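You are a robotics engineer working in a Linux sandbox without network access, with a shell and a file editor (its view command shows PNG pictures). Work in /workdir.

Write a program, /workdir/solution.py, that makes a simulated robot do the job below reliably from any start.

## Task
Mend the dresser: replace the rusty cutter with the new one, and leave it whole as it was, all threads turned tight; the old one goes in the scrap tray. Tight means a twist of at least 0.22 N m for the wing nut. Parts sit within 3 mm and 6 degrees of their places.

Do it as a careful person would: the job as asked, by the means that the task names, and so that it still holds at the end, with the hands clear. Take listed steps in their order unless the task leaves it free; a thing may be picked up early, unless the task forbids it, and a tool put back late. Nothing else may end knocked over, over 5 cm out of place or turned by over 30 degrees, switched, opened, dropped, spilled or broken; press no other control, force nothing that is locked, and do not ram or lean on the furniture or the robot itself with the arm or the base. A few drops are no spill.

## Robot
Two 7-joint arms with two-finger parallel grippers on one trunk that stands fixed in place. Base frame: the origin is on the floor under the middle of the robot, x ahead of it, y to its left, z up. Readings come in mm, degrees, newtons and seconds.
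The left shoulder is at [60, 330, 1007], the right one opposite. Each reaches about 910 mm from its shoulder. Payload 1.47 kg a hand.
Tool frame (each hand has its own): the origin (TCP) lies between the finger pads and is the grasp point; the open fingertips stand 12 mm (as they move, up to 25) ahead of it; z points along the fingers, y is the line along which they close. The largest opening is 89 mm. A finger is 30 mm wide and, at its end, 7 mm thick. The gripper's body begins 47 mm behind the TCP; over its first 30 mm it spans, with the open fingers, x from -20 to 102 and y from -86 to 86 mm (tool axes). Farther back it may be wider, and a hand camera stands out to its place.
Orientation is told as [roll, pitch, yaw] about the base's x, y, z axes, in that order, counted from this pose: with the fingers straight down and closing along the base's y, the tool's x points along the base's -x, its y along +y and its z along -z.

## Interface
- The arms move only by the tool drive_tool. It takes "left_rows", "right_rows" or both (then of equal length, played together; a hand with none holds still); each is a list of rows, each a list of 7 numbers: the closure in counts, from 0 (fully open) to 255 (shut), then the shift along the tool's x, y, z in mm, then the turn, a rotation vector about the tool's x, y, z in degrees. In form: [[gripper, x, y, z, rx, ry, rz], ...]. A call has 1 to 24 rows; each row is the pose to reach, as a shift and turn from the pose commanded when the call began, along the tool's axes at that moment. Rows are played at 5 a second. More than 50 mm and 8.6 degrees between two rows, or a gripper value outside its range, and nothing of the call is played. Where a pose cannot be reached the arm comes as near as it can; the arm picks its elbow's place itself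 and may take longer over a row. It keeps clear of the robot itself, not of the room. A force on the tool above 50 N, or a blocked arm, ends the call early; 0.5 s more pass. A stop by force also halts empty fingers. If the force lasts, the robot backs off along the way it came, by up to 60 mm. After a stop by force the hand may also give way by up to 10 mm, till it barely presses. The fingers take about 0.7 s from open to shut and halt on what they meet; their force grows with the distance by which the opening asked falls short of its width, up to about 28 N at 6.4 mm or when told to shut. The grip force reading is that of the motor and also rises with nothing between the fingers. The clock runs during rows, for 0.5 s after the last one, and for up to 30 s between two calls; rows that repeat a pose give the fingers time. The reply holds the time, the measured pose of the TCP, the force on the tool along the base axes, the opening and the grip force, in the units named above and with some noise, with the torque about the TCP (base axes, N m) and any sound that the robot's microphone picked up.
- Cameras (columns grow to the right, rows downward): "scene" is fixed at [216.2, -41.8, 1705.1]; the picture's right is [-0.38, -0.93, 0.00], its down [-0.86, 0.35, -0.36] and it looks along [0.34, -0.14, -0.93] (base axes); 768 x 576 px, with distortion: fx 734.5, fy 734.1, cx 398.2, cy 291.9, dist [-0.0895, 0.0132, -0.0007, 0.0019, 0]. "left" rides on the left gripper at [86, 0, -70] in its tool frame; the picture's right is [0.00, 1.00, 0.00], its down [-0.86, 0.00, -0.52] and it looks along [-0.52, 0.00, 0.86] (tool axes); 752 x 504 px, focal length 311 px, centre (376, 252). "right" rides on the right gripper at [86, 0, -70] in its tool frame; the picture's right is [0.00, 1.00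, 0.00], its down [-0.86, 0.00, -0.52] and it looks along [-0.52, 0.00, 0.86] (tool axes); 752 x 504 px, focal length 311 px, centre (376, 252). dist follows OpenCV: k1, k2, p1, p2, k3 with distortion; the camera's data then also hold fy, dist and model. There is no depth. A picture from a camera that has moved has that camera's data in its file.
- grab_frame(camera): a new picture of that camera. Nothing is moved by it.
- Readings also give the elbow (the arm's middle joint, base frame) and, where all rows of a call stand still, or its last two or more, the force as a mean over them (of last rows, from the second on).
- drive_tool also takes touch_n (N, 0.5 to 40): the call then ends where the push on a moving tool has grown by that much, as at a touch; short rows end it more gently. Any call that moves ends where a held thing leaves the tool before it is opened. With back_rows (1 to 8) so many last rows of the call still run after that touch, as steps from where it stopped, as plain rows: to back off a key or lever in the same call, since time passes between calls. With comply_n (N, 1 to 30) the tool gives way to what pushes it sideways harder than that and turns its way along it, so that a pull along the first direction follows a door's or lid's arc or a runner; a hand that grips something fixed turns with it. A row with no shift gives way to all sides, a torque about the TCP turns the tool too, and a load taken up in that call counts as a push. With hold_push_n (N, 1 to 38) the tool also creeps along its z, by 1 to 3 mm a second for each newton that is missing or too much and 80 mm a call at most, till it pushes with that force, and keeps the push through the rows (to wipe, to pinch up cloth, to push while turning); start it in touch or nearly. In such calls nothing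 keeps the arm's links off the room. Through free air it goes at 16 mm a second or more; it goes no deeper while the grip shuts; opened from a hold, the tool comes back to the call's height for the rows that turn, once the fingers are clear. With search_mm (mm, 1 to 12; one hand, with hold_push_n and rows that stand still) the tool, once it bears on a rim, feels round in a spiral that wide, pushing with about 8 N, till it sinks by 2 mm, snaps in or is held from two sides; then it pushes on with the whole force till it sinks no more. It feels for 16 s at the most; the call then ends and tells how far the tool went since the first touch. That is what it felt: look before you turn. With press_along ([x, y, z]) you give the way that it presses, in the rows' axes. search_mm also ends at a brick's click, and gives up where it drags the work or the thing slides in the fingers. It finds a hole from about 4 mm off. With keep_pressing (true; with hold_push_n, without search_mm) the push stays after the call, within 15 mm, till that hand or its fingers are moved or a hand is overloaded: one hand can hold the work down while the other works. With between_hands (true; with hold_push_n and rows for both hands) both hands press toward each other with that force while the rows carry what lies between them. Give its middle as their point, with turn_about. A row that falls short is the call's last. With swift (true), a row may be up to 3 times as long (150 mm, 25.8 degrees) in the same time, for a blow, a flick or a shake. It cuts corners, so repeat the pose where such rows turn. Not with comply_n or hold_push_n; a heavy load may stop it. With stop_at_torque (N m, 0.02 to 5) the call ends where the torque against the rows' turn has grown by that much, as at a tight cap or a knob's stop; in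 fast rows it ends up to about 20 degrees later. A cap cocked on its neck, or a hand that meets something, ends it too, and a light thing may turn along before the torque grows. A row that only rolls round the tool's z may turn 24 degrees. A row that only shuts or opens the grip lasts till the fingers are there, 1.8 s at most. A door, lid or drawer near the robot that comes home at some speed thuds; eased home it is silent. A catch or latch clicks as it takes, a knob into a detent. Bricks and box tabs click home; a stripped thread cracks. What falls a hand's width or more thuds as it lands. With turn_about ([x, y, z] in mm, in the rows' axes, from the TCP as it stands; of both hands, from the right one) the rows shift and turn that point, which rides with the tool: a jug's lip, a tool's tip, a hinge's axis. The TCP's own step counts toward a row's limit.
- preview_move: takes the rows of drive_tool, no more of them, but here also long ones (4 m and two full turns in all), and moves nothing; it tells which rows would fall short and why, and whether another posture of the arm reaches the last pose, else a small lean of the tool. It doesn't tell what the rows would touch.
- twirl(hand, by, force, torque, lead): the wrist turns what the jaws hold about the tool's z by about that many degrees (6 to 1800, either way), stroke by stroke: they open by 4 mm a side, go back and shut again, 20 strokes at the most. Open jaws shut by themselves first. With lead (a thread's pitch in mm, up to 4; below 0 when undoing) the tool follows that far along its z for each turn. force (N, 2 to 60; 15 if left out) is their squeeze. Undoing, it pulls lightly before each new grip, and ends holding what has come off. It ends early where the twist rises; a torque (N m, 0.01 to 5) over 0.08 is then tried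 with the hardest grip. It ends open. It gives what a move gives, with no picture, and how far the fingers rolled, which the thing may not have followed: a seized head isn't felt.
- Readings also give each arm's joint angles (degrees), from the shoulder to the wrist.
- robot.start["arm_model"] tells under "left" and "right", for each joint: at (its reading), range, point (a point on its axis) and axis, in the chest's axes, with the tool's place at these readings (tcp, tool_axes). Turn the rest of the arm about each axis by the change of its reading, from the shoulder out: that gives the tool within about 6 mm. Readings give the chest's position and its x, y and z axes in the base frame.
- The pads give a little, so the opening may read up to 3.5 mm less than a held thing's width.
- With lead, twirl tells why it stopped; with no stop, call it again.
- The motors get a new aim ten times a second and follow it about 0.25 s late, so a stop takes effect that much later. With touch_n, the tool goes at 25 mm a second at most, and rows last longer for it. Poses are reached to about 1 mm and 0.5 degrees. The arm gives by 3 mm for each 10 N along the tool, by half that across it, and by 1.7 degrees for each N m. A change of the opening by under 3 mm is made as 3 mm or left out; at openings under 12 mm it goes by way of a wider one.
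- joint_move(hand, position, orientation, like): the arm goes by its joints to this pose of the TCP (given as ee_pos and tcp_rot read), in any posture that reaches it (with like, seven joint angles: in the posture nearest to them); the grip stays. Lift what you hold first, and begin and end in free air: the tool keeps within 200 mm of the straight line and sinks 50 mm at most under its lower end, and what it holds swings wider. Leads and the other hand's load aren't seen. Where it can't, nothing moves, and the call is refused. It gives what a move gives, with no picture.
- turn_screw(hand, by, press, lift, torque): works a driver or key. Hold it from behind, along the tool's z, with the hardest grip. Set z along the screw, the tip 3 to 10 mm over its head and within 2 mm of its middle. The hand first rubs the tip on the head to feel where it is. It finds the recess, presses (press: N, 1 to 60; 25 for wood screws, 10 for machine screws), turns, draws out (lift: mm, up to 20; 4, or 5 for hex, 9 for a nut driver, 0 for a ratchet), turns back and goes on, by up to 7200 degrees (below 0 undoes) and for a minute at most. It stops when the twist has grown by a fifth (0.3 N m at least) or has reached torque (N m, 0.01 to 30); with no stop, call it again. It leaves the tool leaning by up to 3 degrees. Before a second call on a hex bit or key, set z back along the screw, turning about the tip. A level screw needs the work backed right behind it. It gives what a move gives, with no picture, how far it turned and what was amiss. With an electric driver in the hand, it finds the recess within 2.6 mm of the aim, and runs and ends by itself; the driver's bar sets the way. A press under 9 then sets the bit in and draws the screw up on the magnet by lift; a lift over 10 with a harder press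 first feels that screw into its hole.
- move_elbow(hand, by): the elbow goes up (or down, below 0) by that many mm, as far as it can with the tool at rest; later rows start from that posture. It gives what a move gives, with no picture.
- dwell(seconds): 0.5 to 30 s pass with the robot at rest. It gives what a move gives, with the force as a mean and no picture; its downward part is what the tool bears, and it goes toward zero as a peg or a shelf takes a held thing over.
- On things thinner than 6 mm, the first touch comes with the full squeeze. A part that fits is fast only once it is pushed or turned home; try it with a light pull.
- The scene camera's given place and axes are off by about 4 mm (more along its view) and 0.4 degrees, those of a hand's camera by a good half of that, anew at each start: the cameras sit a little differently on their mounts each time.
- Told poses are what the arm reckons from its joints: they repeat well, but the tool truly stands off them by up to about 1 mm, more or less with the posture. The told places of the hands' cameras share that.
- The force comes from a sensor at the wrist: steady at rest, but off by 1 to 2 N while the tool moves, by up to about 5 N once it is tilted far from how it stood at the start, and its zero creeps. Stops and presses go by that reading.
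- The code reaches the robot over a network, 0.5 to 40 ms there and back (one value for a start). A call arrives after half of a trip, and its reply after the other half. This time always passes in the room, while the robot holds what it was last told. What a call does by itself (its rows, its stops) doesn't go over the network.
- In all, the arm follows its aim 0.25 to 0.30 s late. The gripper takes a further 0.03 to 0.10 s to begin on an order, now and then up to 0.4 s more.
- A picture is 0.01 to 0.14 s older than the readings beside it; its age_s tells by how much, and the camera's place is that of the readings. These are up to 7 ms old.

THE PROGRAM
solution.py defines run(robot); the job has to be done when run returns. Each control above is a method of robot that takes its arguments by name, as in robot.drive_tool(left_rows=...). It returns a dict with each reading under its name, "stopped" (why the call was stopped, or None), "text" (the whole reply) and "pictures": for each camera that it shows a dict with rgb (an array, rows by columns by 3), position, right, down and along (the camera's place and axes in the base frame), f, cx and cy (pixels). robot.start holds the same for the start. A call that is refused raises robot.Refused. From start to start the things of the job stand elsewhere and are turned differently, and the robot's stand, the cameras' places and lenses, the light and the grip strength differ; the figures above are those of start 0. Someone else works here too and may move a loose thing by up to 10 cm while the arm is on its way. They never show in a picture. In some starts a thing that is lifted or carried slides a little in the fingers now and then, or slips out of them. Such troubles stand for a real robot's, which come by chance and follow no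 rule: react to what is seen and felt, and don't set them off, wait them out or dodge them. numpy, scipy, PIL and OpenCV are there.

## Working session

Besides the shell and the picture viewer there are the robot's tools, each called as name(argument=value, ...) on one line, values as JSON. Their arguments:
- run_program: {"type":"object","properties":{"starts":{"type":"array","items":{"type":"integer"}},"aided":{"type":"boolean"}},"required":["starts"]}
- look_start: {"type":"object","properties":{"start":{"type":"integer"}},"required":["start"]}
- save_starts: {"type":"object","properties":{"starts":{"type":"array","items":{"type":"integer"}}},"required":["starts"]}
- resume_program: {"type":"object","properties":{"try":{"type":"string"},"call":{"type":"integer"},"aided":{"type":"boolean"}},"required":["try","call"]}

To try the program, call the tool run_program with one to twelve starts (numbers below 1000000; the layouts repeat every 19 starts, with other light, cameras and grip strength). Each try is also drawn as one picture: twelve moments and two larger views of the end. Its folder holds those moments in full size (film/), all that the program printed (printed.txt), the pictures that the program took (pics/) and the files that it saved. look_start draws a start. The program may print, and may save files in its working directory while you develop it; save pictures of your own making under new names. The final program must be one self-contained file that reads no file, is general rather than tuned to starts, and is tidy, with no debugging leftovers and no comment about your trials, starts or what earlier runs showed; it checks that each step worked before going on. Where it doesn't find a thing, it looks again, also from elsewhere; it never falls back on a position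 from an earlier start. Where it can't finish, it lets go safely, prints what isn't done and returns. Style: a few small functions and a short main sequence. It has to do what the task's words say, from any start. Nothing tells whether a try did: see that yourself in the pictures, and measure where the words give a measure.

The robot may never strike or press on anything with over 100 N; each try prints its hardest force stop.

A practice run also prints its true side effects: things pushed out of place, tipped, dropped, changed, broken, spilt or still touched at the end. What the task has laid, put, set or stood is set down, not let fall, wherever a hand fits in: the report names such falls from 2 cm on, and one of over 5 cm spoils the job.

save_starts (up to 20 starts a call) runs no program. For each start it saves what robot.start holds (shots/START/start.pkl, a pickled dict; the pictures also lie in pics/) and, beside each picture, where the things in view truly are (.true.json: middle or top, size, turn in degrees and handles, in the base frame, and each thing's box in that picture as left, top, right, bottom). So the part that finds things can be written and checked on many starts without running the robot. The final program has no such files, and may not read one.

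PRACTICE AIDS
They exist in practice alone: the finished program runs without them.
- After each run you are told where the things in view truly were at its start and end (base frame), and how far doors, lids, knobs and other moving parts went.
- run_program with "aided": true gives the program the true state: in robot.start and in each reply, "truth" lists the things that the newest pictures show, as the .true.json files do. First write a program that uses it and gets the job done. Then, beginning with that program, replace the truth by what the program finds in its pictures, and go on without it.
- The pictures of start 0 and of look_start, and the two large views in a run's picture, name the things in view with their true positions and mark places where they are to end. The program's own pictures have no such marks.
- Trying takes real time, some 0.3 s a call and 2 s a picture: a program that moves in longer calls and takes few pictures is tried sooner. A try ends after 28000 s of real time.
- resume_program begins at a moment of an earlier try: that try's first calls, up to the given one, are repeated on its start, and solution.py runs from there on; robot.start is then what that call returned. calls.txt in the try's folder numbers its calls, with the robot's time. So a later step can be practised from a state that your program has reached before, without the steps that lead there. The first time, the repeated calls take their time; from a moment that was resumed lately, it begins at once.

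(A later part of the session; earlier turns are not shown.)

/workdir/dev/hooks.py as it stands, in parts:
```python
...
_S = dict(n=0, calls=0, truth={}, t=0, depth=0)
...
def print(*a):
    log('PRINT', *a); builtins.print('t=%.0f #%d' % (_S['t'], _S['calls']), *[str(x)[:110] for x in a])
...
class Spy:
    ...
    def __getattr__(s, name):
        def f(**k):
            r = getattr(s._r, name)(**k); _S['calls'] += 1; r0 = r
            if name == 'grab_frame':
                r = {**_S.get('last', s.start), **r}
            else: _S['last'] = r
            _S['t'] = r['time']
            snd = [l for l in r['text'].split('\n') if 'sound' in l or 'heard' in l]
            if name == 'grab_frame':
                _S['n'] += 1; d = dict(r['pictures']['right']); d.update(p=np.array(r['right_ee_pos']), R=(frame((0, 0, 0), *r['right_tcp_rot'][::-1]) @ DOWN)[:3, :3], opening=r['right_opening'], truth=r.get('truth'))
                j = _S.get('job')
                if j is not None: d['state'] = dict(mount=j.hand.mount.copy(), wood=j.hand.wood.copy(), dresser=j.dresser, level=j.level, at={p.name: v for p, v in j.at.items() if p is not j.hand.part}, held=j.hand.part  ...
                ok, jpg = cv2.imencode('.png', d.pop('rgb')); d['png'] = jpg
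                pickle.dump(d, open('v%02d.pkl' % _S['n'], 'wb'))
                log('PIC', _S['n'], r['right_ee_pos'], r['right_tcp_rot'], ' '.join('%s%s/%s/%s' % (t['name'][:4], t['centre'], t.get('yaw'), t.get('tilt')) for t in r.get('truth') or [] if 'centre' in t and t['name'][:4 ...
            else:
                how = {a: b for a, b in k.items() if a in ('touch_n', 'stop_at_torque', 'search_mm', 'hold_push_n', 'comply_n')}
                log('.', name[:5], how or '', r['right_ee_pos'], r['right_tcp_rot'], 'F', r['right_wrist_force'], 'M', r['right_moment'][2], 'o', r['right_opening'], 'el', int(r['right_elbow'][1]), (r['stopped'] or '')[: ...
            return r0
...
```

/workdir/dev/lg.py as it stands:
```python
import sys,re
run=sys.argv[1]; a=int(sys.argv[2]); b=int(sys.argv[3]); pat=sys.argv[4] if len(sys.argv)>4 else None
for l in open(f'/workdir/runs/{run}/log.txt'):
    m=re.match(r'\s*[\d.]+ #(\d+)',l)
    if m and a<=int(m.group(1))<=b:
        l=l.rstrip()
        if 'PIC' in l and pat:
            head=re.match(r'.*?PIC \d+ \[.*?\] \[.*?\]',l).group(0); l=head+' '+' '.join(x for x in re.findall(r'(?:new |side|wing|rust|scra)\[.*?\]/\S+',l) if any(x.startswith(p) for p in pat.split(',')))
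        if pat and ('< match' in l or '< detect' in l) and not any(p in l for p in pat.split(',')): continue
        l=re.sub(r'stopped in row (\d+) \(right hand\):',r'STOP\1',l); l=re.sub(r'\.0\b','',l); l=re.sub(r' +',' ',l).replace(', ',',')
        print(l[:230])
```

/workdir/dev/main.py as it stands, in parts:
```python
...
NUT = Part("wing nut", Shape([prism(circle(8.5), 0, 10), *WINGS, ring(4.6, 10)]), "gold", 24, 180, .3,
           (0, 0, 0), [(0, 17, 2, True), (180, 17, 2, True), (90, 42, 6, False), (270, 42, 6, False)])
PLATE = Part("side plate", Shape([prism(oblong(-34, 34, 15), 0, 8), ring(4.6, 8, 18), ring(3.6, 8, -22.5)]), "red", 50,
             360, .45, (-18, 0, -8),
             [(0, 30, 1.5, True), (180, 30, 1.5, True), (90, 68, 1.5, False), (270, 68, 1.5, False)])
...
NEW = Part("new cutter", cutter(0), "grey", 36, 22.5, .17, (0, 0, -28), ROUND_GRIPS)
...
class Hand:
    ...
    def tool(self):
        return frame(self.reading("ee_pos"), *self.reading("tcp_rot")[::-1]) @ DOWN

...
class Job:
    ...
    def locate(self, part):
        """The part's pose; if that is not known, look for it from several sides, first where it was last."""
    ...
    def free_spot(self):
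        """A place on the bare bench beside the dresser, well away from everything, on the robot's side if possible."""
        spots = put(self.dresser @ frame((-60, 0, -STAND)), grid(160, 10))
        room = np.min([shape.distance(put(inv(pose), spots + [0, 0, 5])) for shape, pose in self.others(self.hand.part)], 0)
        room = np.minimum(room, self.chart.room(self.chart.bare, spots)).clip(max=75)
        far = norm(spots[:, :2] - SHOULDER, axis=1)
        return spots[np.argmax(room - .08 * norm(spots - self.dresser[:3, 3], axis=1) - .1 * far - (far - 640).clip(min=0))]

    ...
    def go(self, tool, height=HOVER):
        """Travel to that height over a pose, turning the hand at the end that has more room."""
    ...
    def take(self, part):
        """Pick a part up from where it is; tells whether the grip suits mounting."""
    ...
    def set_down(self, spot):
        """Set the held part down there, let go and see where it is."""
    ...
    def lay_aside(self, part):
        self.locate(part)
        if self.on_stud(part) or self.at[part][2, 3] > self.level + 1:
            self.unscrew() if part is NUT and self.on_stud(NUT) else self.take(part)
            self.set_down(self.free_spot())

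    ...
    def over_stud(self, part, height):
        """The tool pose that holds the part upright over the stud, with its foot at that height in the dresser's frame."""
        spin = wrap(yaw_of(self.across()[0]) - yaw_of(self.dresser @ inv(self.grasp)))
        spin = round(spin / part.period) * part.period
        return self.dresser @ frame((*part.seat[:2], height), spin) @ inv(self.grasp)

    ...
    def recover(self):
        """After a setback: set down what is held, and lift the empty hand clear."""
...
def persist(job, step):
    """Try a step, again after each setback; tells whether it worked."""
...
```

```bash
cd /workdir/runs; for k in 1 3 6 13 14 15 16 17 18 19 20 21; do echo -n "start $k: search $(grep -c search_mm 018_start$k/log.txt), stops $(grep -c 'torque grew' 018_start$k/log.txt), strokes $(grep -c stop_at_torque 018_start$k/log.txt):"; sed -n '/> thread_on . wing/,$p' 018_start$k/log.txt | sed -n '/torque grew/,$p' | grep -o "M [-0-9.]*" | tr -d 'M\n' | rev | cut -c1-80 | rev; echo; done;  python3 ../dev/lg.py 018_start15 95 103 side | cut -c1-150;  python3 ../dev/lg.py 018_start21 95 102 side | cut -c1-150; grep -h "grasp" 018*/log.txt | sed 's/.*grasp//; s/dresser.*//' | tr -s ' ' | paste - - - | column -t -s$'\t'
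```

```text
start 1: search 0, stops 1, strokes 13:
start 3: search 1, stops 1, strokes 13:
start 6: search 0, stops 2, strokes 14:
start 13: search 0, stops 1, strokes 13:
start 14: search 1, stops 1, strokes 13:
start 15: search 0, stops 1, strokes 13:
start 16: search 1, stops 1, strokes 13:
start 17: search 1, stops 1, strokes 13:
start 18: search 1, stops 1, strokes 13:
start 19: search 1, stops 1, strokes 13:
start 20: search 1, stops 1, strokes 13:
start 21: search 1, stops 1, strokes 13:
 198.8 #95 . drive {'touch_n': 6} [658.5,-229.9,849.7] [-0.1,-0.1,-90.1] F [-0.1,0.2,-0.2] M 0.02 o 45.6 el -171
 200 #96 . drive [659.2,-230,850.8] [0,-0.1,-90] F [2.7,0.2,-0.2] M 0.02 o 30 el -171
 202.2 #97 . drive [658.3,-230.3,894.8] [-0.2,-0.1,-90.1] F [0.1,0.3,-1.4] M 0.02 o 30 el -178
 202.2 #97 < take = True
 202.2 #97 < free_spot . = [ 529.1 -107.9 759.9]
 202.2 #97 > set_down . [ 529.1 -107.9 759.9]
 204.1 #98 . joint [576.7,-142.8,900] [0.8,0.1,-80.1] F [-2,0.1,-0.2] M 0.04 o 0 el -141 stopped (right hand): the held thing left the tool; the comma
 204.1 #98 PRINT Setback: the side plate slipped from the fingers
 204.1 #98 > recover .
 205.5 #99 . drive [578.6,-140.5,898.6] [0.7,-0.5,-80] F [0.3,0.2,-0.2] M 0.02 o 30 el -139
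 205.5 #99 > lay_aside . side plate
 206.7 #100 . joint [603.4,-97.5,970] [-0.1,0.2,-90.1] F [0.1,0.1,-0.4] M 0.03 o 30 el -154
 208.1 #101 . drive [603.5,-97.8,970.2] [-0.1,0.2,-90.1] F [0.1,0.1,-0.2] M 0.02 o 88.8 el -154
 208.1 #102 PIC 7 [603.5,-97.8,970.2] [-0.1,0.2,-90.1] side[569,-167,764]/-38/0
 208.1 #102 < match . side plate = (0.88,<[ 568.3 -166.9 759.9] y-38.2 t0>)
 208.1 #102 < match . side plate = (-0.04,<[ 658.9 -229.3 823.9] y-88.8 t0>)
 208.1 #102 < detect . . side plate = (0.88,<[ 568.3 -166.9 759.9] y-38.2 t0>)
 208.1 #102 > scrap .
 208.1 #102 > take . rusty cutter
 208.1 #102 < choose_grip . rusty cutter <[ 659.1 -247.9 803.9] y-90 t0> = (<[ 659.1 -247.9 831.6] y-90 t0>,54,38,True)
 215.6 #103 . joint [658.3,-246.8,894.3] [-0.1,0.3,-89.9] F [0.3,0.3,-0.5] M -0.01 o 88.8 el -179
 215.6 #103 < choose_grip . rusty cutter <[ 659.1 -247.9 803.9] y-90 t0> = (<[ 659.1 -247.9 831.6] y-90 t0>,54,38,True)
 191.4 #95 . drive {'touch_n': 6} [559.2,-229.4,850] [-0.1,-0.2,-90] F [0.6,-0.6,0.1] M -0.02 o 45.6 el -142
 192.5 #96 . drive [560,-229,850.3] [-0.1,-0.2,-90] F [0.7,-0.7,0.4] M -0.02 o 30 el -142
 194.1 #97 . drive [559.4,-229.4,880.5] [0,-0.2,-90] F [0.5,-0.5,0.3] M -0.02 o 0 el -149 STOP6 the held thing left the tool; the commanded pose is no
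 194.1 #97 PRINT Setback: the side plate slipped from the fingers
 194.1 #97 > recover .
 195.5 #98 . drive [559.4,-229.3,880.3] [0,-0.2,-90] F [0.7,-0.7,0.2] M -0.02 o 30 el -149
 196.4 #99 . drive [559.9,-229.4,895.1] [0,-0.2,-90] F [0.5,0,0.2] M -0.02 o 30 el -152
 196.4 #99 > lay_aside . side plate
 197.4 #100 . joint [559.7,-206.1,970] [0.1,-0.2,-89.9] F [0.6,-0.2,0.1] M -0.02 o 30 el -165
 199 #101 . drive [560,-206.8,970.3] [0,-0.2,-90] F [0.5,-0.3,0.2] M -0.02 o 88.8 el -165
 199 #102 PIC 7 [560,-206.8,970.3] [0,-0.2,-90] side[560,-230,828]/-90/0
 199 #102 < match . side plate = (0.85,<[ 559.6 -229.2 823.9] y-90.2 t0>)
 199 #102 < detect . . side plate = (0.85,<[ 559.6 -229.2 823.9] y-90.2 t0>)
 199 #102 > take . side plate
 199 #102 < choose_grip . side plate <[ 559.6 -229.2 823.9] y-90.2 t0> = (<[ 559.6 -229.2 850.2] y-90.2 t0>,46,30,True)bash: rev: command not found
bash: rev: command not found
bash: rev: command not found
bash: rev: command not found
bash: rev: command not found
bash: rev: command not found
bash: rev: command not found
bash: rev: command not found
bash: rev: command not found
bash: rev: command not found
bash: rev: command not found
bash: rev: command not found
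bash: rev: command not found
bash: rev: command not found
bash: rev: command not found
bash: rev: command not found
bash: rev: command not found
bash: rev: command not found
bash: rev: command not found
bash: rev: command not found
bash: rev: command not found
bash: rev: command not found
bash: rev: command not found
bash: rev: command not found
bash: column: command not found
```

```bash
cd /workdir/runs; for k in 3 14 16 17 18 19 20 21; do echo "== $k"; grep -B8 search_mm 018_start$k/log.txt | grep -v "< match\|joint\|> " | sed 's/ \+/ /g; s/\.0\b//g; s/, /,/g; s/new \[.*wing\[/wing[/; s/rust\[.*//; s/stopped in row/STOP/' | cut -c1-140 | tail -5; done
```

```text
== 3
 263.1 #127 PIC 12 [610.5,-196.9,882.6] [-0.1,-0.1,-102] wing[511,-95,770]/74/0 
 263.1 #127 grasp [ -2.6 0.2 -28.3 0.1 -0.5 -9.9] dresser <[ 610.9 -196.6 831.9] y-90.7 t0>
 265.1 #128 . drive [611.3,-199.8,879.6] [0.1,0.4,-80.9] F [0.1,0.2,-1.2] M 0 o 36.5 el -164 
 266.9 #129 . drive {'touch_n': 6} [611.3,-199.3,872.9] [0.1,0.4,-81] F [-0.5,0.2,-0.3] M 0 o 36.5 el -162 STOP 6 (right hand): the force on
 271.8 #130 . drive {'hold_push_n': 8,'search_mm': 4} [610.4,-198.7,831.7] [0.1,0.2,-80.9] F [-0.1,0.4,0.5] M 0 o 36.5 el -153 STOP 4 (right
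== 14
 305.4 #150 PIC 20 [510.1,-148.6,882.2] [0.1,0.1,-91] wing[510,-148,865]/-90/0 
 305.4 #150 grasp [ 0.4 -0.2 -27.3 -0.1 0.9 1. ] dresser <[ 510.1 -148.8 831.9] y-90.3 t0>
 306.9 #151 . drive [510.7,-148.4,878.1] [-0.1,-1,-91.5] F [0,0,-0.6] M -0.01 o 16.8 el -134 
 308.6 #152 . drive {'touch_n': 6} [510.5,-148.5,872.4] [-0.1,-1,-91.5] F [-0.3,0,-0.6] M 0 o 16.8 el -134 STOP 6 (right hand): the force on
 314.7 #153 . drive {'hold_push_n': 8,'search_mm': 4} [509.5,-148.6,866.4] [1,-0.6,-91.2] F [0.5,0,0] M -0.01 o 16.8 el -136 STOP 4 (right h
== 16
 272.5 #127 PIC 12 [659.6,-147.4,882.7] [-0.1,-0.1,-88.5] wing[519,-28,770]/91/0 
 272.5 #127 grasp [ -0.7 -1.4 -26.3 -0. -0. -23.6] dresser <[ 658.6 -147.5 831.8] y-89.9 t0>
 274.2 #128 . drive [659.8,-148.3,876.8] [-0.1,-0.1,-88.5] F [0.2,-0.1,-1] M 0 o 37.7 el -161 
 277.7 #129 . drive {'touch_n': 6} [660.1,-147.2,855.5] [-0.1,0,-88.6] F [-0.2,1.3,0.4] M -0.01 o 37.7 el -157 STOP 15 (right hand): the for
 281.5 #130 . drive {'hold_push_n': 8,'search_mm': 4} [660.1,-146.8,831.3] [0,-0.2,-88.7] F [-0.1,0,0.7] M -0.01 o 37.7 el -153 STOP 4 (righ
== 17
 295.3 #144 PIC 16 [608,-229.4,880.3] [0.1,0.1,-89.3] wing[489,-208,770]/76/0 
 295.3 #144 grasp [ 0.9 -1.2 -26.4 0.1 0.9 0.1] dresser <[ 608.8 -247.6 831.9] y-89.5 t0>
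 296.6 #145 . drive [609.6,-228.3,877.3] [-0.1,-0.8,-89.5] F [-0.1,0,-1.3] M -0.01 o 30.1 el -153 
 300 #146 . drive {'touch_n': 6} [609.6,-228.9,856] [0,-0.7,-89.4] F [0.4,-1.5,0] M 0 o 30.1 el -151 STOP 14 (right hand): the force on the 
 309.6 #147 . drive {'hold_push_n': 8,'search_mm': 4} [610.3,-229.3,852.1] [-0.4,0.2,-90.6] F [-0.2,-0.8,-0.3] M -0.01 o 30.1 el -151 STOP 4
== 18
 262.5 #129 PIC 12 [562.5,-149.6,882.6] [-0.1,-0.1,-88.2] wing[461,-247,770]/58/0 
 262.5 #129 grasp [ -3.1 1. -25.8 0.2 -0.1 43.3] dresser <[ 562.4 -148. 832.3] y-90.3 t0>
 264.1 #130 . drive [561.2,-151.1,877.2] [-0.1,-0.1,-88.7] F [-0.1,0.1,-1.1] M 0.01 o 37.2 el -117 
 267.4 #131 . drive {'touch_n': 6} [561.5,-149.9,855.2] [-0.2,0.1,-88.6] F [-1.2,2.5,0.4] M 0.02 o 37.2 el -113 STOP 13 (right hand): the fo
 270.8 #132 . drive {'hold_push_n': 8,'search_mm': 4} [561.1,-149.4,831.4] [0.2,-0.4,-88.7] F [0,-0.2,0.2] M 0.01 o 36.8 el -107 STOP 4 (rig
== 19
 249.8 #120 PIC 12 [609.8,-149.3,882.5] [-0.1,-0.2,-88.4] wing[510,-100,770]/-58/0 
 249.8 #120 grasp [ -1.4 -0.3 -26.7 -0.3 0.1 155.8] dresser <[ 609.6 -149.1 831.7] y-90 t0>
 251.5 #121 . drive [610.2,-150.1,877.1] [0,-0.2,-88.4] F [0.2,0.3,-1] M 0.01 o 37.6 el -141 
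 254.9 #122 . drive {'touch_n': 6} [610,-150,855.1] [0.1,0.5,-88.3] F [0.1,1.2,0.3] M -0.01 o 37.6 el -139 STOP 14 (right hand): the force o
 258.2 #123 . drive {'hold_push_n': 8,'search_mm': 4} [610.1,-148.8,831] [0,-0.2,-88.3] F [0,0.3,0.4] M -0.01 o 37.6 el -133 STOP 4 (right h
== 20
 320 #160 PIC 20 [608.1,-146.6,882] [0,0,-89.6] wing[608,-146,866]/91/0 
 320 #160 grasp [ 1.1 -0.9 -26.8 0.5 -0. -179.3] dresser <[ 609. -148. 831.7] y-89.9 t0>
 321.7 #161 . drive [609.8,-146.9,877.1] [0,0,-90.6] F [0.2,-0.2,0.1] M 0 o 16.8 el -138 
 323.6 #162 . drive {'touch_n': 6} [610.4,-147.6,871.5] [-0.1,0,-90.7] F [-0.2,-0.9,-0.4] M 0.01 o 16.8 el -137 STOP 7 (right hand): the for
 329.5 #163 . drive {'hold_push_n': 8,'search_mm': 4} [609.5,-148.5,865.6] [1.1,0.7,-90.4] F [0.8,-1.2,0.3] M 0 o 16.8 el -136 STOP 4 (right
== 21
 275.3 #137 PIC 13 [559.7,-247.2,882.8] [0.1,0.1,-92.7] wing[400,-187,770]/79/0 
 275.3 #137 grasp [ -2.1 -0.6 -27.4 -0.4 0.2 179.6] dresser <[ 559.5 -246.9 831.9] y-90.2 t0>
 277.3 #138 . drive [560.1,-248.9,878.2] [0.1,0.1,-90] F [0.7,-0.3,-0.7] M -0.01 o 37.2 el -155 
 280.6 #139 . drive {'touch_n': 6} [560,-248.5,855.2] [0.1,0.2,-90] F [-0.4,1.1,-0.8] M -0.01 o 37.2 el -150 STOP 14 (right hand): the force
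 295 #140 . drive {'hold_push_n': 8,'search_mm': 4} [560.3,-247.4,829.4] [-0.7,-0.4,-89.3] F [-0.2,0.2,0.2] M -0.01 o 36.4 el -146 STOP 4 (r
```

```bash
cd /workdir/dev; cat > x1.py <<'E'

def run(robot):
    job = Job(robot)
    persist(job, job.survey); persist(job, lambda: job.lay_aside(NUT)); persist(job, lambda: job.lay_aside(PLATE))
    parts = [NUT, NEW, NUT, PLATE]
    for n in range(28):
        if not parts: break
        part = parts[n % len(parts)]
        try:
            job.take(part); job.go(job.over_stud(part, 0)); job.set_down(job.free_spot())
        except Setback as e:
            z = job.hand.tool[:3, 3]
            try:
                job.recover(); job.locate(part); ok = 'found'
            except Setback:
                ok = 'LOST'; parts = [p for p in parts if p is not part]
            t = [t for t in _S['truth'] if t['name'] == part.name]
            print(n, str(e)[4:30], z.round(), ok, t and (t[0]['centre'], t[0]['tilt']))
E
python3 - <<'E'
h=open('/workdir/dev/hooks.py').read()
h=h.replace("_S['n'] += 1; d =","_S['n'] += 1; _S['truth'] = r.get('truth') or []; d =")
open('/workdir/dev/hooks.py','w').write(h)
E
cat main.py x1.py hooks.py > ../solution.py
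```

```text
(no output)
```

run_program(starts=[0,2,7,9,15,21], aided=true)

```text
start 0: the program ran to its end; ended at 852 s after 390 calls; force stops 0; side effects: none; picture: runs/019_start0/film.png
truly, at the start (base frame, mm): new cutter middle [466.0, -275.0, 770.0], turned 118.0 degrees; side plate middle [610.0, -130.0, 828.0], turned -90.0 degrees; wing nut middle [610.0, -148.0, 842.0], turned -90.0 degrees; rusty cutter middle [610.0, -148.0, 814.0], turned -90.0 degrees; scrap tray top [582.0, -278.0, 764.0], turned 124.0 degrees; scrap tray middle [582.0, -278.0, 774.0], turned 124.0 degrees
truly, at the end (base frame, mm): new cutter middle [546.0, -91.0, 770.0], turned -114.0 degrees; side plate middle [450.0, -187.0, 764.0], turned -105.0 degrees; wing nut middle [549.0, -58.0, 770.0], turned -10.0 degrees; rusty cutter middle [610.0, -148.0, 814.0], turned -90.0 degrees; scrap tray top [582.0, -278.0, 764.0], turned 124.0 degrees; leaflet middle [795.0, -134.0, 893.0], turned -94.0 degrees; scrap tray middle [582.0, -278.0, 774.0], turned 124.0 degrees; microfibre cloth middle [621.0, 279.0, 763.0], its own corners [[447.0, 440.0, 763.0], [462.0, 116.0, 764.0], [785.0, 125.0, 763.0], [770.0, 448.0, 765.0]], 100% lying open
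t=224 #110 0 wing nut is no longer betw [ 511. -124.  788.] found ([544.0, -54.0, 770.0], 0)
t=349 #168 4 wing nut slipped from the  [538. -72. 896.] found ([543.0, -78.0, 770.0], 0)
t=395 #187 5 new cutter does not come t [ 470. -175.  798.] LOST ([470.0, -178.0, 770.0], 0)
t=408 #193 6 thing is in the hand's way [544. -76. 819.] found ([543.0, -78.0, 770.0], 0)
t=421 #198 7 thing is in the hand's way [544. -75. 806.] found ([543.0, -78.0, 770.0], 0)
t=483 #223 9 thing is in the hand's way [549. -60. 814.] found ([548.0, -61.0, 770.0], 0)
t=496 #229 10 thing is in the hand's way [549. -59. 814.] found ([549.0, -61.0, 770.0], 0)
t=548 #251 12 thing is in the hand's way [550. -59. 814.] found ([549.0, -61.0, 770.0], 0)
t=562 #257 13 thing is in the hand's way [549. -59. 814.] found ([548.0, -61.0, 770.0], 0)
t=614 #280 15 thing is in the hand's way [549. -59. 814.] found ([549.0, -60.0, 770.0], 0)
t=627 #286 16 thing is in the hand's way [550. -58. 813.] found ([549.0, -60.0, 770.0], 0)
t=679 #309 18 thing is in the hand's way [549. -58. 814.] found ([549.0, -60.0, 770.0], 0)
t=690 #314 19 thing is in the hand's way [550. -58. 814.] found ([549.0, -60.0, 770.0], 0)
t=736 #335 21 thing is in the hand's way [549. -58. 813.] found ([549.0, -59.0, 770.0], 0)
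t=747 #341 22 thing is in the hand's way [549. -57. 805.] found ([549.0, -59.0, 770.0], 0)
t=794 #363 24 thing is in the hand's way [550. -56. 804.] found ([549.0, -58.0, 770.0], 0)
t=806 #369 25 thing is in the hand's way [549. -55. 804.] found ([549.0, -58.0, 770.0], 0)
t=852 #390 27 thing is in the hand's way [550. -54. 804.] found ([549.0, -58.0, 770.0], 0)

start 2: the program ran to its end; ended at 1169 s after 515 calls; force stops 0; side effects: none; picture: runs/019_start2/film.png
truly, at the start (base frame, mm): new cutter middle [453.0, -342.0, 770.0], turned -50.0 degrees; side plate middle [560.0, -230.0, 828.0], turned -90.0 degrees; wing nut middle [560.0, -248.0, 842.0], turned -90.0 degrees; rusty cutter middle [560.0, -248.0, 814.0], turned -90.0 degrees; scrap tray top [563.0, -367.0, 764.0], turned 110.0 degrees; microfibre cloth middle [571.0, 179.0, 763.0], its own corners [[397.0, 340.0, 763.0], [412.0, 16.0, 764.0], [735.0, 25.0, 763.0], [720.0, 348.0, 765.0]], 100% lying open; scrap tray middle [563.0, -367.0, 774.0], turned 110.0 degrees
truly, at the end (base frame, mm): new cutter middle [399.0, -269.0, 770.0], turned -123.0 degrees; side plate middle [431.0, -109.0, 764.0], turned -75.0 degrees; wing nut middle [485.0, -174.0, 767.0], turned -16.0 degrees; rusty cutter middle [560.0, -248.0, 814.0], turned -90.0 degrees; scrap tray top [563.0, -367.0, 764.0], turned 110.0 degrees; scrap tray middle [563.0, -367.0, 774.0], turned 110.0 degrees; microfibre cloth middle [571.0, 179.0, 763.0], its own corners [[397.0, 340.0, 763.0], [412.0, 16.0, 764.0], [735.0, 25.0, 763.0], [720.0, 348.0, 765.0]], 100% lying open; leaflet middle [782.0, -211.0, 893.0], turned -97.0 degrees
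t=440 #195 4 wing nut slipped from the  [ 479. -198.  895.] LOST ([485.0, -174.0, 767.0], 121)
t=640 #282 10 new cutter slipped from th [ 398. -268.  834.] found ([400.0, -270.0, 770.0], 0)
t=698 #309 12 new cutter slipped from th [ 398. -268.  831.] found ([407.0, -266.0, 770.0], 0)
t=726 #321 13 side plate slipped from th [ 559. -228.  895.] found ([446.0, -120.0, 764.0], 180)
t=920 #405 19 side plate slipped from th [ 409. -108.  834.] found ([410.0, -109.0, 764.0], 180)
t=946 #418 20 new cutter slipped from th [ 399. -267.  857.] found ([420.0, -269.0, 770.0], 0)
t=1169 #515 27 side plate slipped from th [ 429. -107.  853.] found ([431.0, -109.0, 764.0], 180)

start 7: the program ran to its end; ended at 1077 s after 481 calls; force stops 0; side effects: none; picture: runs/019_start7/film.png
truly, at the start (base frame, mm): new cutter middle [545.0, -94.0, 770.0], turned -84.0 degrees; side plate middle [610.0, -180.0, 828.0], turned -90.0 degrees; wing nut middle [610.0, -198.0, 842.0], turned -90.0 degrees; rusty cutter middle [610.0, -198.0, 814.0], turned -90.0 degrees; scrap tray top [635.0, -312.0, 764.0], turned -90.0 degrees; scrap tray middle [635.0, -312.0, 774.0], turned -90.0 degrees; microfibre cloth middle [621.0, 229.0, 763.0], its own corners [[447.0, 390.0, 763.0], [462.0, 66.0, 764.0], [785.0, 75.0, 763.0], [770.0, 398.0, 765.0]], 100% lying open
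truly, at the end (base frame, mm): new cutter middle [557.0, -108.0, 770.0], turned -46.0 degrees; side plate middle [452.0, -298.0, 764.0], turned -104.0 degrees; wing nut middle [460.0, -199.0, 770.0], turned 90.0 degrees; rusty cutter middle [610.0, -198.0, 814.0], turned -90.0 degrees; scrap tray top [635.0, -312.0, 764.0], turned -90.0 degrees; scrap tray middle [635.0, -312.0, 774.0], turned -90.0 degrees; leaflet middle [826.0, -182.0, 893.0], turned -86.0 degrees
t=469 #212 7 side plate slipped from th [ 471. -201.  896.] found ([496.0, -257.0, 764.0], 180)
t=595 #269 11 side plate slipped from th [ 497. -258.  870.] found ([496.0, -258.0, 764.0], 180)
t=656 #297 13 new cutter slipped from th [ 584. -152.  899.] found ([557.0, -108.0, 770.0], 0)
t=779 #348 17 new cutter is no longer be [ 558. -110.  788.] found ([557.0, -108.0, 770.0], 0)
t=896 #399 21 new cutter is no longer be [ 558. -110.  788.] found ([557.0, -108.0, 770.0], 0)
t=994 #445 24 wing nut slipped from the  [ 462. -201.  876.] found ([460.0, -198.0, 770.0], 0)
t=1010 #451 25 new cutter is no longer be [ 557. -110.  788.] found ([557.0, -108.0, 770.0], 0)

start 9: the program ran to its end; ended at 1032 s after 421 calls; force stops 0; side effects: none; picture: runs/019_start9/film.png
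truly, at the start (base frame, mm): new cutter middle [429.0, -345.0, 770.0], turned -68.0 degrees; side plate middle [560.0, -230.0, 828.0], turned -90.0 degrees; wing nut middle [560.0, -248.0, 842.0], turned -90.0 degrees; rusty cutter middle [560.0, -248.0, 814.0], turned -90.0 degrees; scrap tray top [587.0, -332.0, 764.0], turned -90.0 degrees; scrap tray middle [587.0, -332.0, 774.0], turned -90.0 degrees
truly, at the end (base frame, mm): new cutter middle [411.0, -262.0, 770.0], turned 15.0 degrees; side plate middle [411.0, -267.0, 784.0], turned -104.0 degrees; wing nut middle [458.0, -86.0, 768.0], turned 160.0 degrees; rusty cutter middle [560.0, -248.0, 814.0], turned -90.0 degrees; scrap tray top [587.0, -332.0, 764.0], turned -90.0 degrees; scrap tray middle [587.0, -332.0, 774.0], turned -90.0 degrees; leaflet middle [789.0, -241.0, 893.0], turned -90.0 degrees
t=268 #131 1 new cutter slipped from th [ 528. -283.  902.] found ([500.0, -313.0, 770.0], 0)
t=356 #174 4 wing nut slipped from the  [ 412. -209.  895.] found ([412.0, -221.0, 770.0], 0)
t=383 #186 5 new cutter slipped from th [ 500. -314.  827.] found ([502.0, -320.0, 770.0], 0)
t=688 #325 14 wing nut slipped from the  [472. -69. 842.] found ([456.0, -89.0, 767.0], 121)
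t=732 #344 15 side plate does not come t [431. -99. 796.] LOST ([400.0, -147.0, 764.0], 0)
t=840 #373 16 new cutter is no longer be [ 412. -260.  787.] LOST ([411.0, -262.0, 770.0], 0)
t=1032 #421 17 wing nut is not in sight [ 506. -289.  970.] LOST ([458.0, -86.0, 768.0], 90)

start 15: the program ran to its end; ended at 882 s after 406 calls; force stops 0; side effects: none; picture: runs/019_start15/film.png
truly, at the start (base frame, mm): new cutter middle [493.0, -384.0, 770.0], turned 63.0 degrees; side plate middle [660.0, -230.0, 828.0], turned -90.0 degrees; wing nut middle [660.0, -248.0, 842.0], turned -90.0 degrees; rusty cutter middle [660.0, -248.0, 814.0], turned -90.0 degrees; scrap tray top [621.0, -367.0, 764.0], turned 82.0 degrees; scrap tray middle [621.0, -367.0, 774.0], turned 82.0 degrees; microfibre cloth middle [671.0, 179.0, 763.0], its own corners [[497.0, 340.0, 763.0], [512.0, 16.0, 764.0], [835.0, 25.0, 763.0], [820.0, 348.0, 765.0]], 100% lying open
truly, at the end (base frame, mm): new cutter middle [499.0, -288.0, 770.0], turned 129.0 degrees; side plate middle [519.0, -129.0, 764.0], turned -75.0 degrees; wing nut middle [589.0, -228.0, 770.0], turned -15.0 degrees; rusty cutter middle [660.0, -248.0, 814.0], turned -90.0 degrees; scrap tray top [621.0, -367.0, 764.0], turned 82.0 degrees; scrap tray middle [621.0, -367.0, 774.0], turned 82.0 degrees; leaflet middle [877.0, -207.0, 893.0], turned -97.0 degrees; microfibre cloth middle [671.0, 179.0, 763.0], its own corners [[497.0, 340.0, 763.0], [512.0, 16.0, 764.0], [835.0, 25.0, 763.0], [820.0, 348.0, 765.0]], 100% lying open
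t=354 #168 4 wing nut is no longer betw [ 588. -228.  786.] found ([589.0, -228.0, 770.0], 0)
t=403 #188 6 wing nut is no longer betw [ 588. -228.  787.] found ([589.0, -228.0, 770.0], 0)
t=448 #209 8 wing nut is no longer betw [ 588. -227.  787.] found ([589.0, -228.0, 770.0], 0)
t=497 #229 10 wing nut is no longer betw [ 588. -228.  787.] found ([589.0, -228.0, 770.0], 0)
t=542 #249 12 wing nut is no longer betw [ 587. -227.  786.] found ([589.0, -228.0, 770.0], 0)
t=591 #270 14 wing nut is no longer betw [ 588. -228.  787.] found ([589.0, -228.0, 770.0], 0)
t=636 #292 16 wing nut is no longer betw [ 588. -227.  787.] found ([589.0, -228.0, 770.0], 0)
t=658 #304 17 new cutter slipped from th [ 499. -287.  843.] found ([497.0, -294.0, 770.0], 0)
t=678 #311 18 wing nut is no longer betw [ 588. -227.  787.] found ([589.0, -228.0, 770.0], 0)
t=722 #332 20 wing nut is no longer betw [ 588. -228.  787.] found ([589.0, -228.0, 770.0], 0)
t=745 #345 21 new cutter slipped from th [ 495. -294.  859.] found ([500.0, -262.0, 770.0], 0)
t=763 #352 22 wing nut is no longer betw [ 588. -228.  787.] found ([589.0, -228.0, 770.0], 0)
t=786 #363 23 side plate slipped from th [ 538. -129.  895.] found ([538.0, -129.0, 764.0], 0)
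t=804 #370 24 wing nut is no longer betw [ 587. -228.  786.] found ([589.0, -228.0, 770.0], 0)
t=853 #391 26 wing nut is no longer betw [ 588. -228.  787.] found ([589.0, -228.0, 770.0], 0)

start 21: the program ran to its end; ended at 1126 s after 502 calls; force stops 0; side effects: none; picture: runs/019_start21/film.png
truly, at the start (base frame, mm): new cutter middle [453.0, -342.0, 770.0], turned -50.0 degrees; side plate middle [560.0, -230.0, 828.0], turned -90.0 degrees; wing nut middle [560.0, -248.0, 842.0], turned -90.0 degrees; rusty cutter middle [560.0, -248.0, 814.0], turned -90.0 degrees; scrap tray top [563.0, -367.0, 764.0], turned 110.0 degrees; scrap tray middle [563.0, -367.0, 774.0], turned 110.0 degrees; microfibre cloth middle [571.0, 179.0, 763.0], its own corners [[397.0, 340.0, 763.0], [412.0, 16.0, 764.0], [735.0, 25.0, 763.0], [720.0, 348.0, 765.0]], 100% lying open
truly, at the end (base frame, mm): new cutter middle [400.0, -270.0, 770.0], turned 148.0 degrees; side plate middle [471.0, -158.0, 764.0], turned -45.0 degrees; wing nut middle [419.0, -48.0, 770.0], turned -52.0 degrees; rusty cutter middle [560.0, -248.0, 814.0], turned -90.0 degrees; scrap tray top [563.0, -367.0, 764.0], turned 110.0 degrees; scrap tray middle [563.0, -367.0, 774.0], turned 110.0 degrees; leaflet middle [782.0, -211.0, 893.0], turned -97.0 degrees; microfibre cloth middle [571.0, 179.0, 763.0], its own corners [[397.0, 340.0, 763.0], [412.0, 16.0, 764.0], [735.0, 25.0, 763.0], [720.0, 348.0, 765.0]], 100% lying open
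t=725 #330 15 side plate slipped from th [ 545. -208.  896.] found ([409.0, -335.0, 764.0], 180)
```

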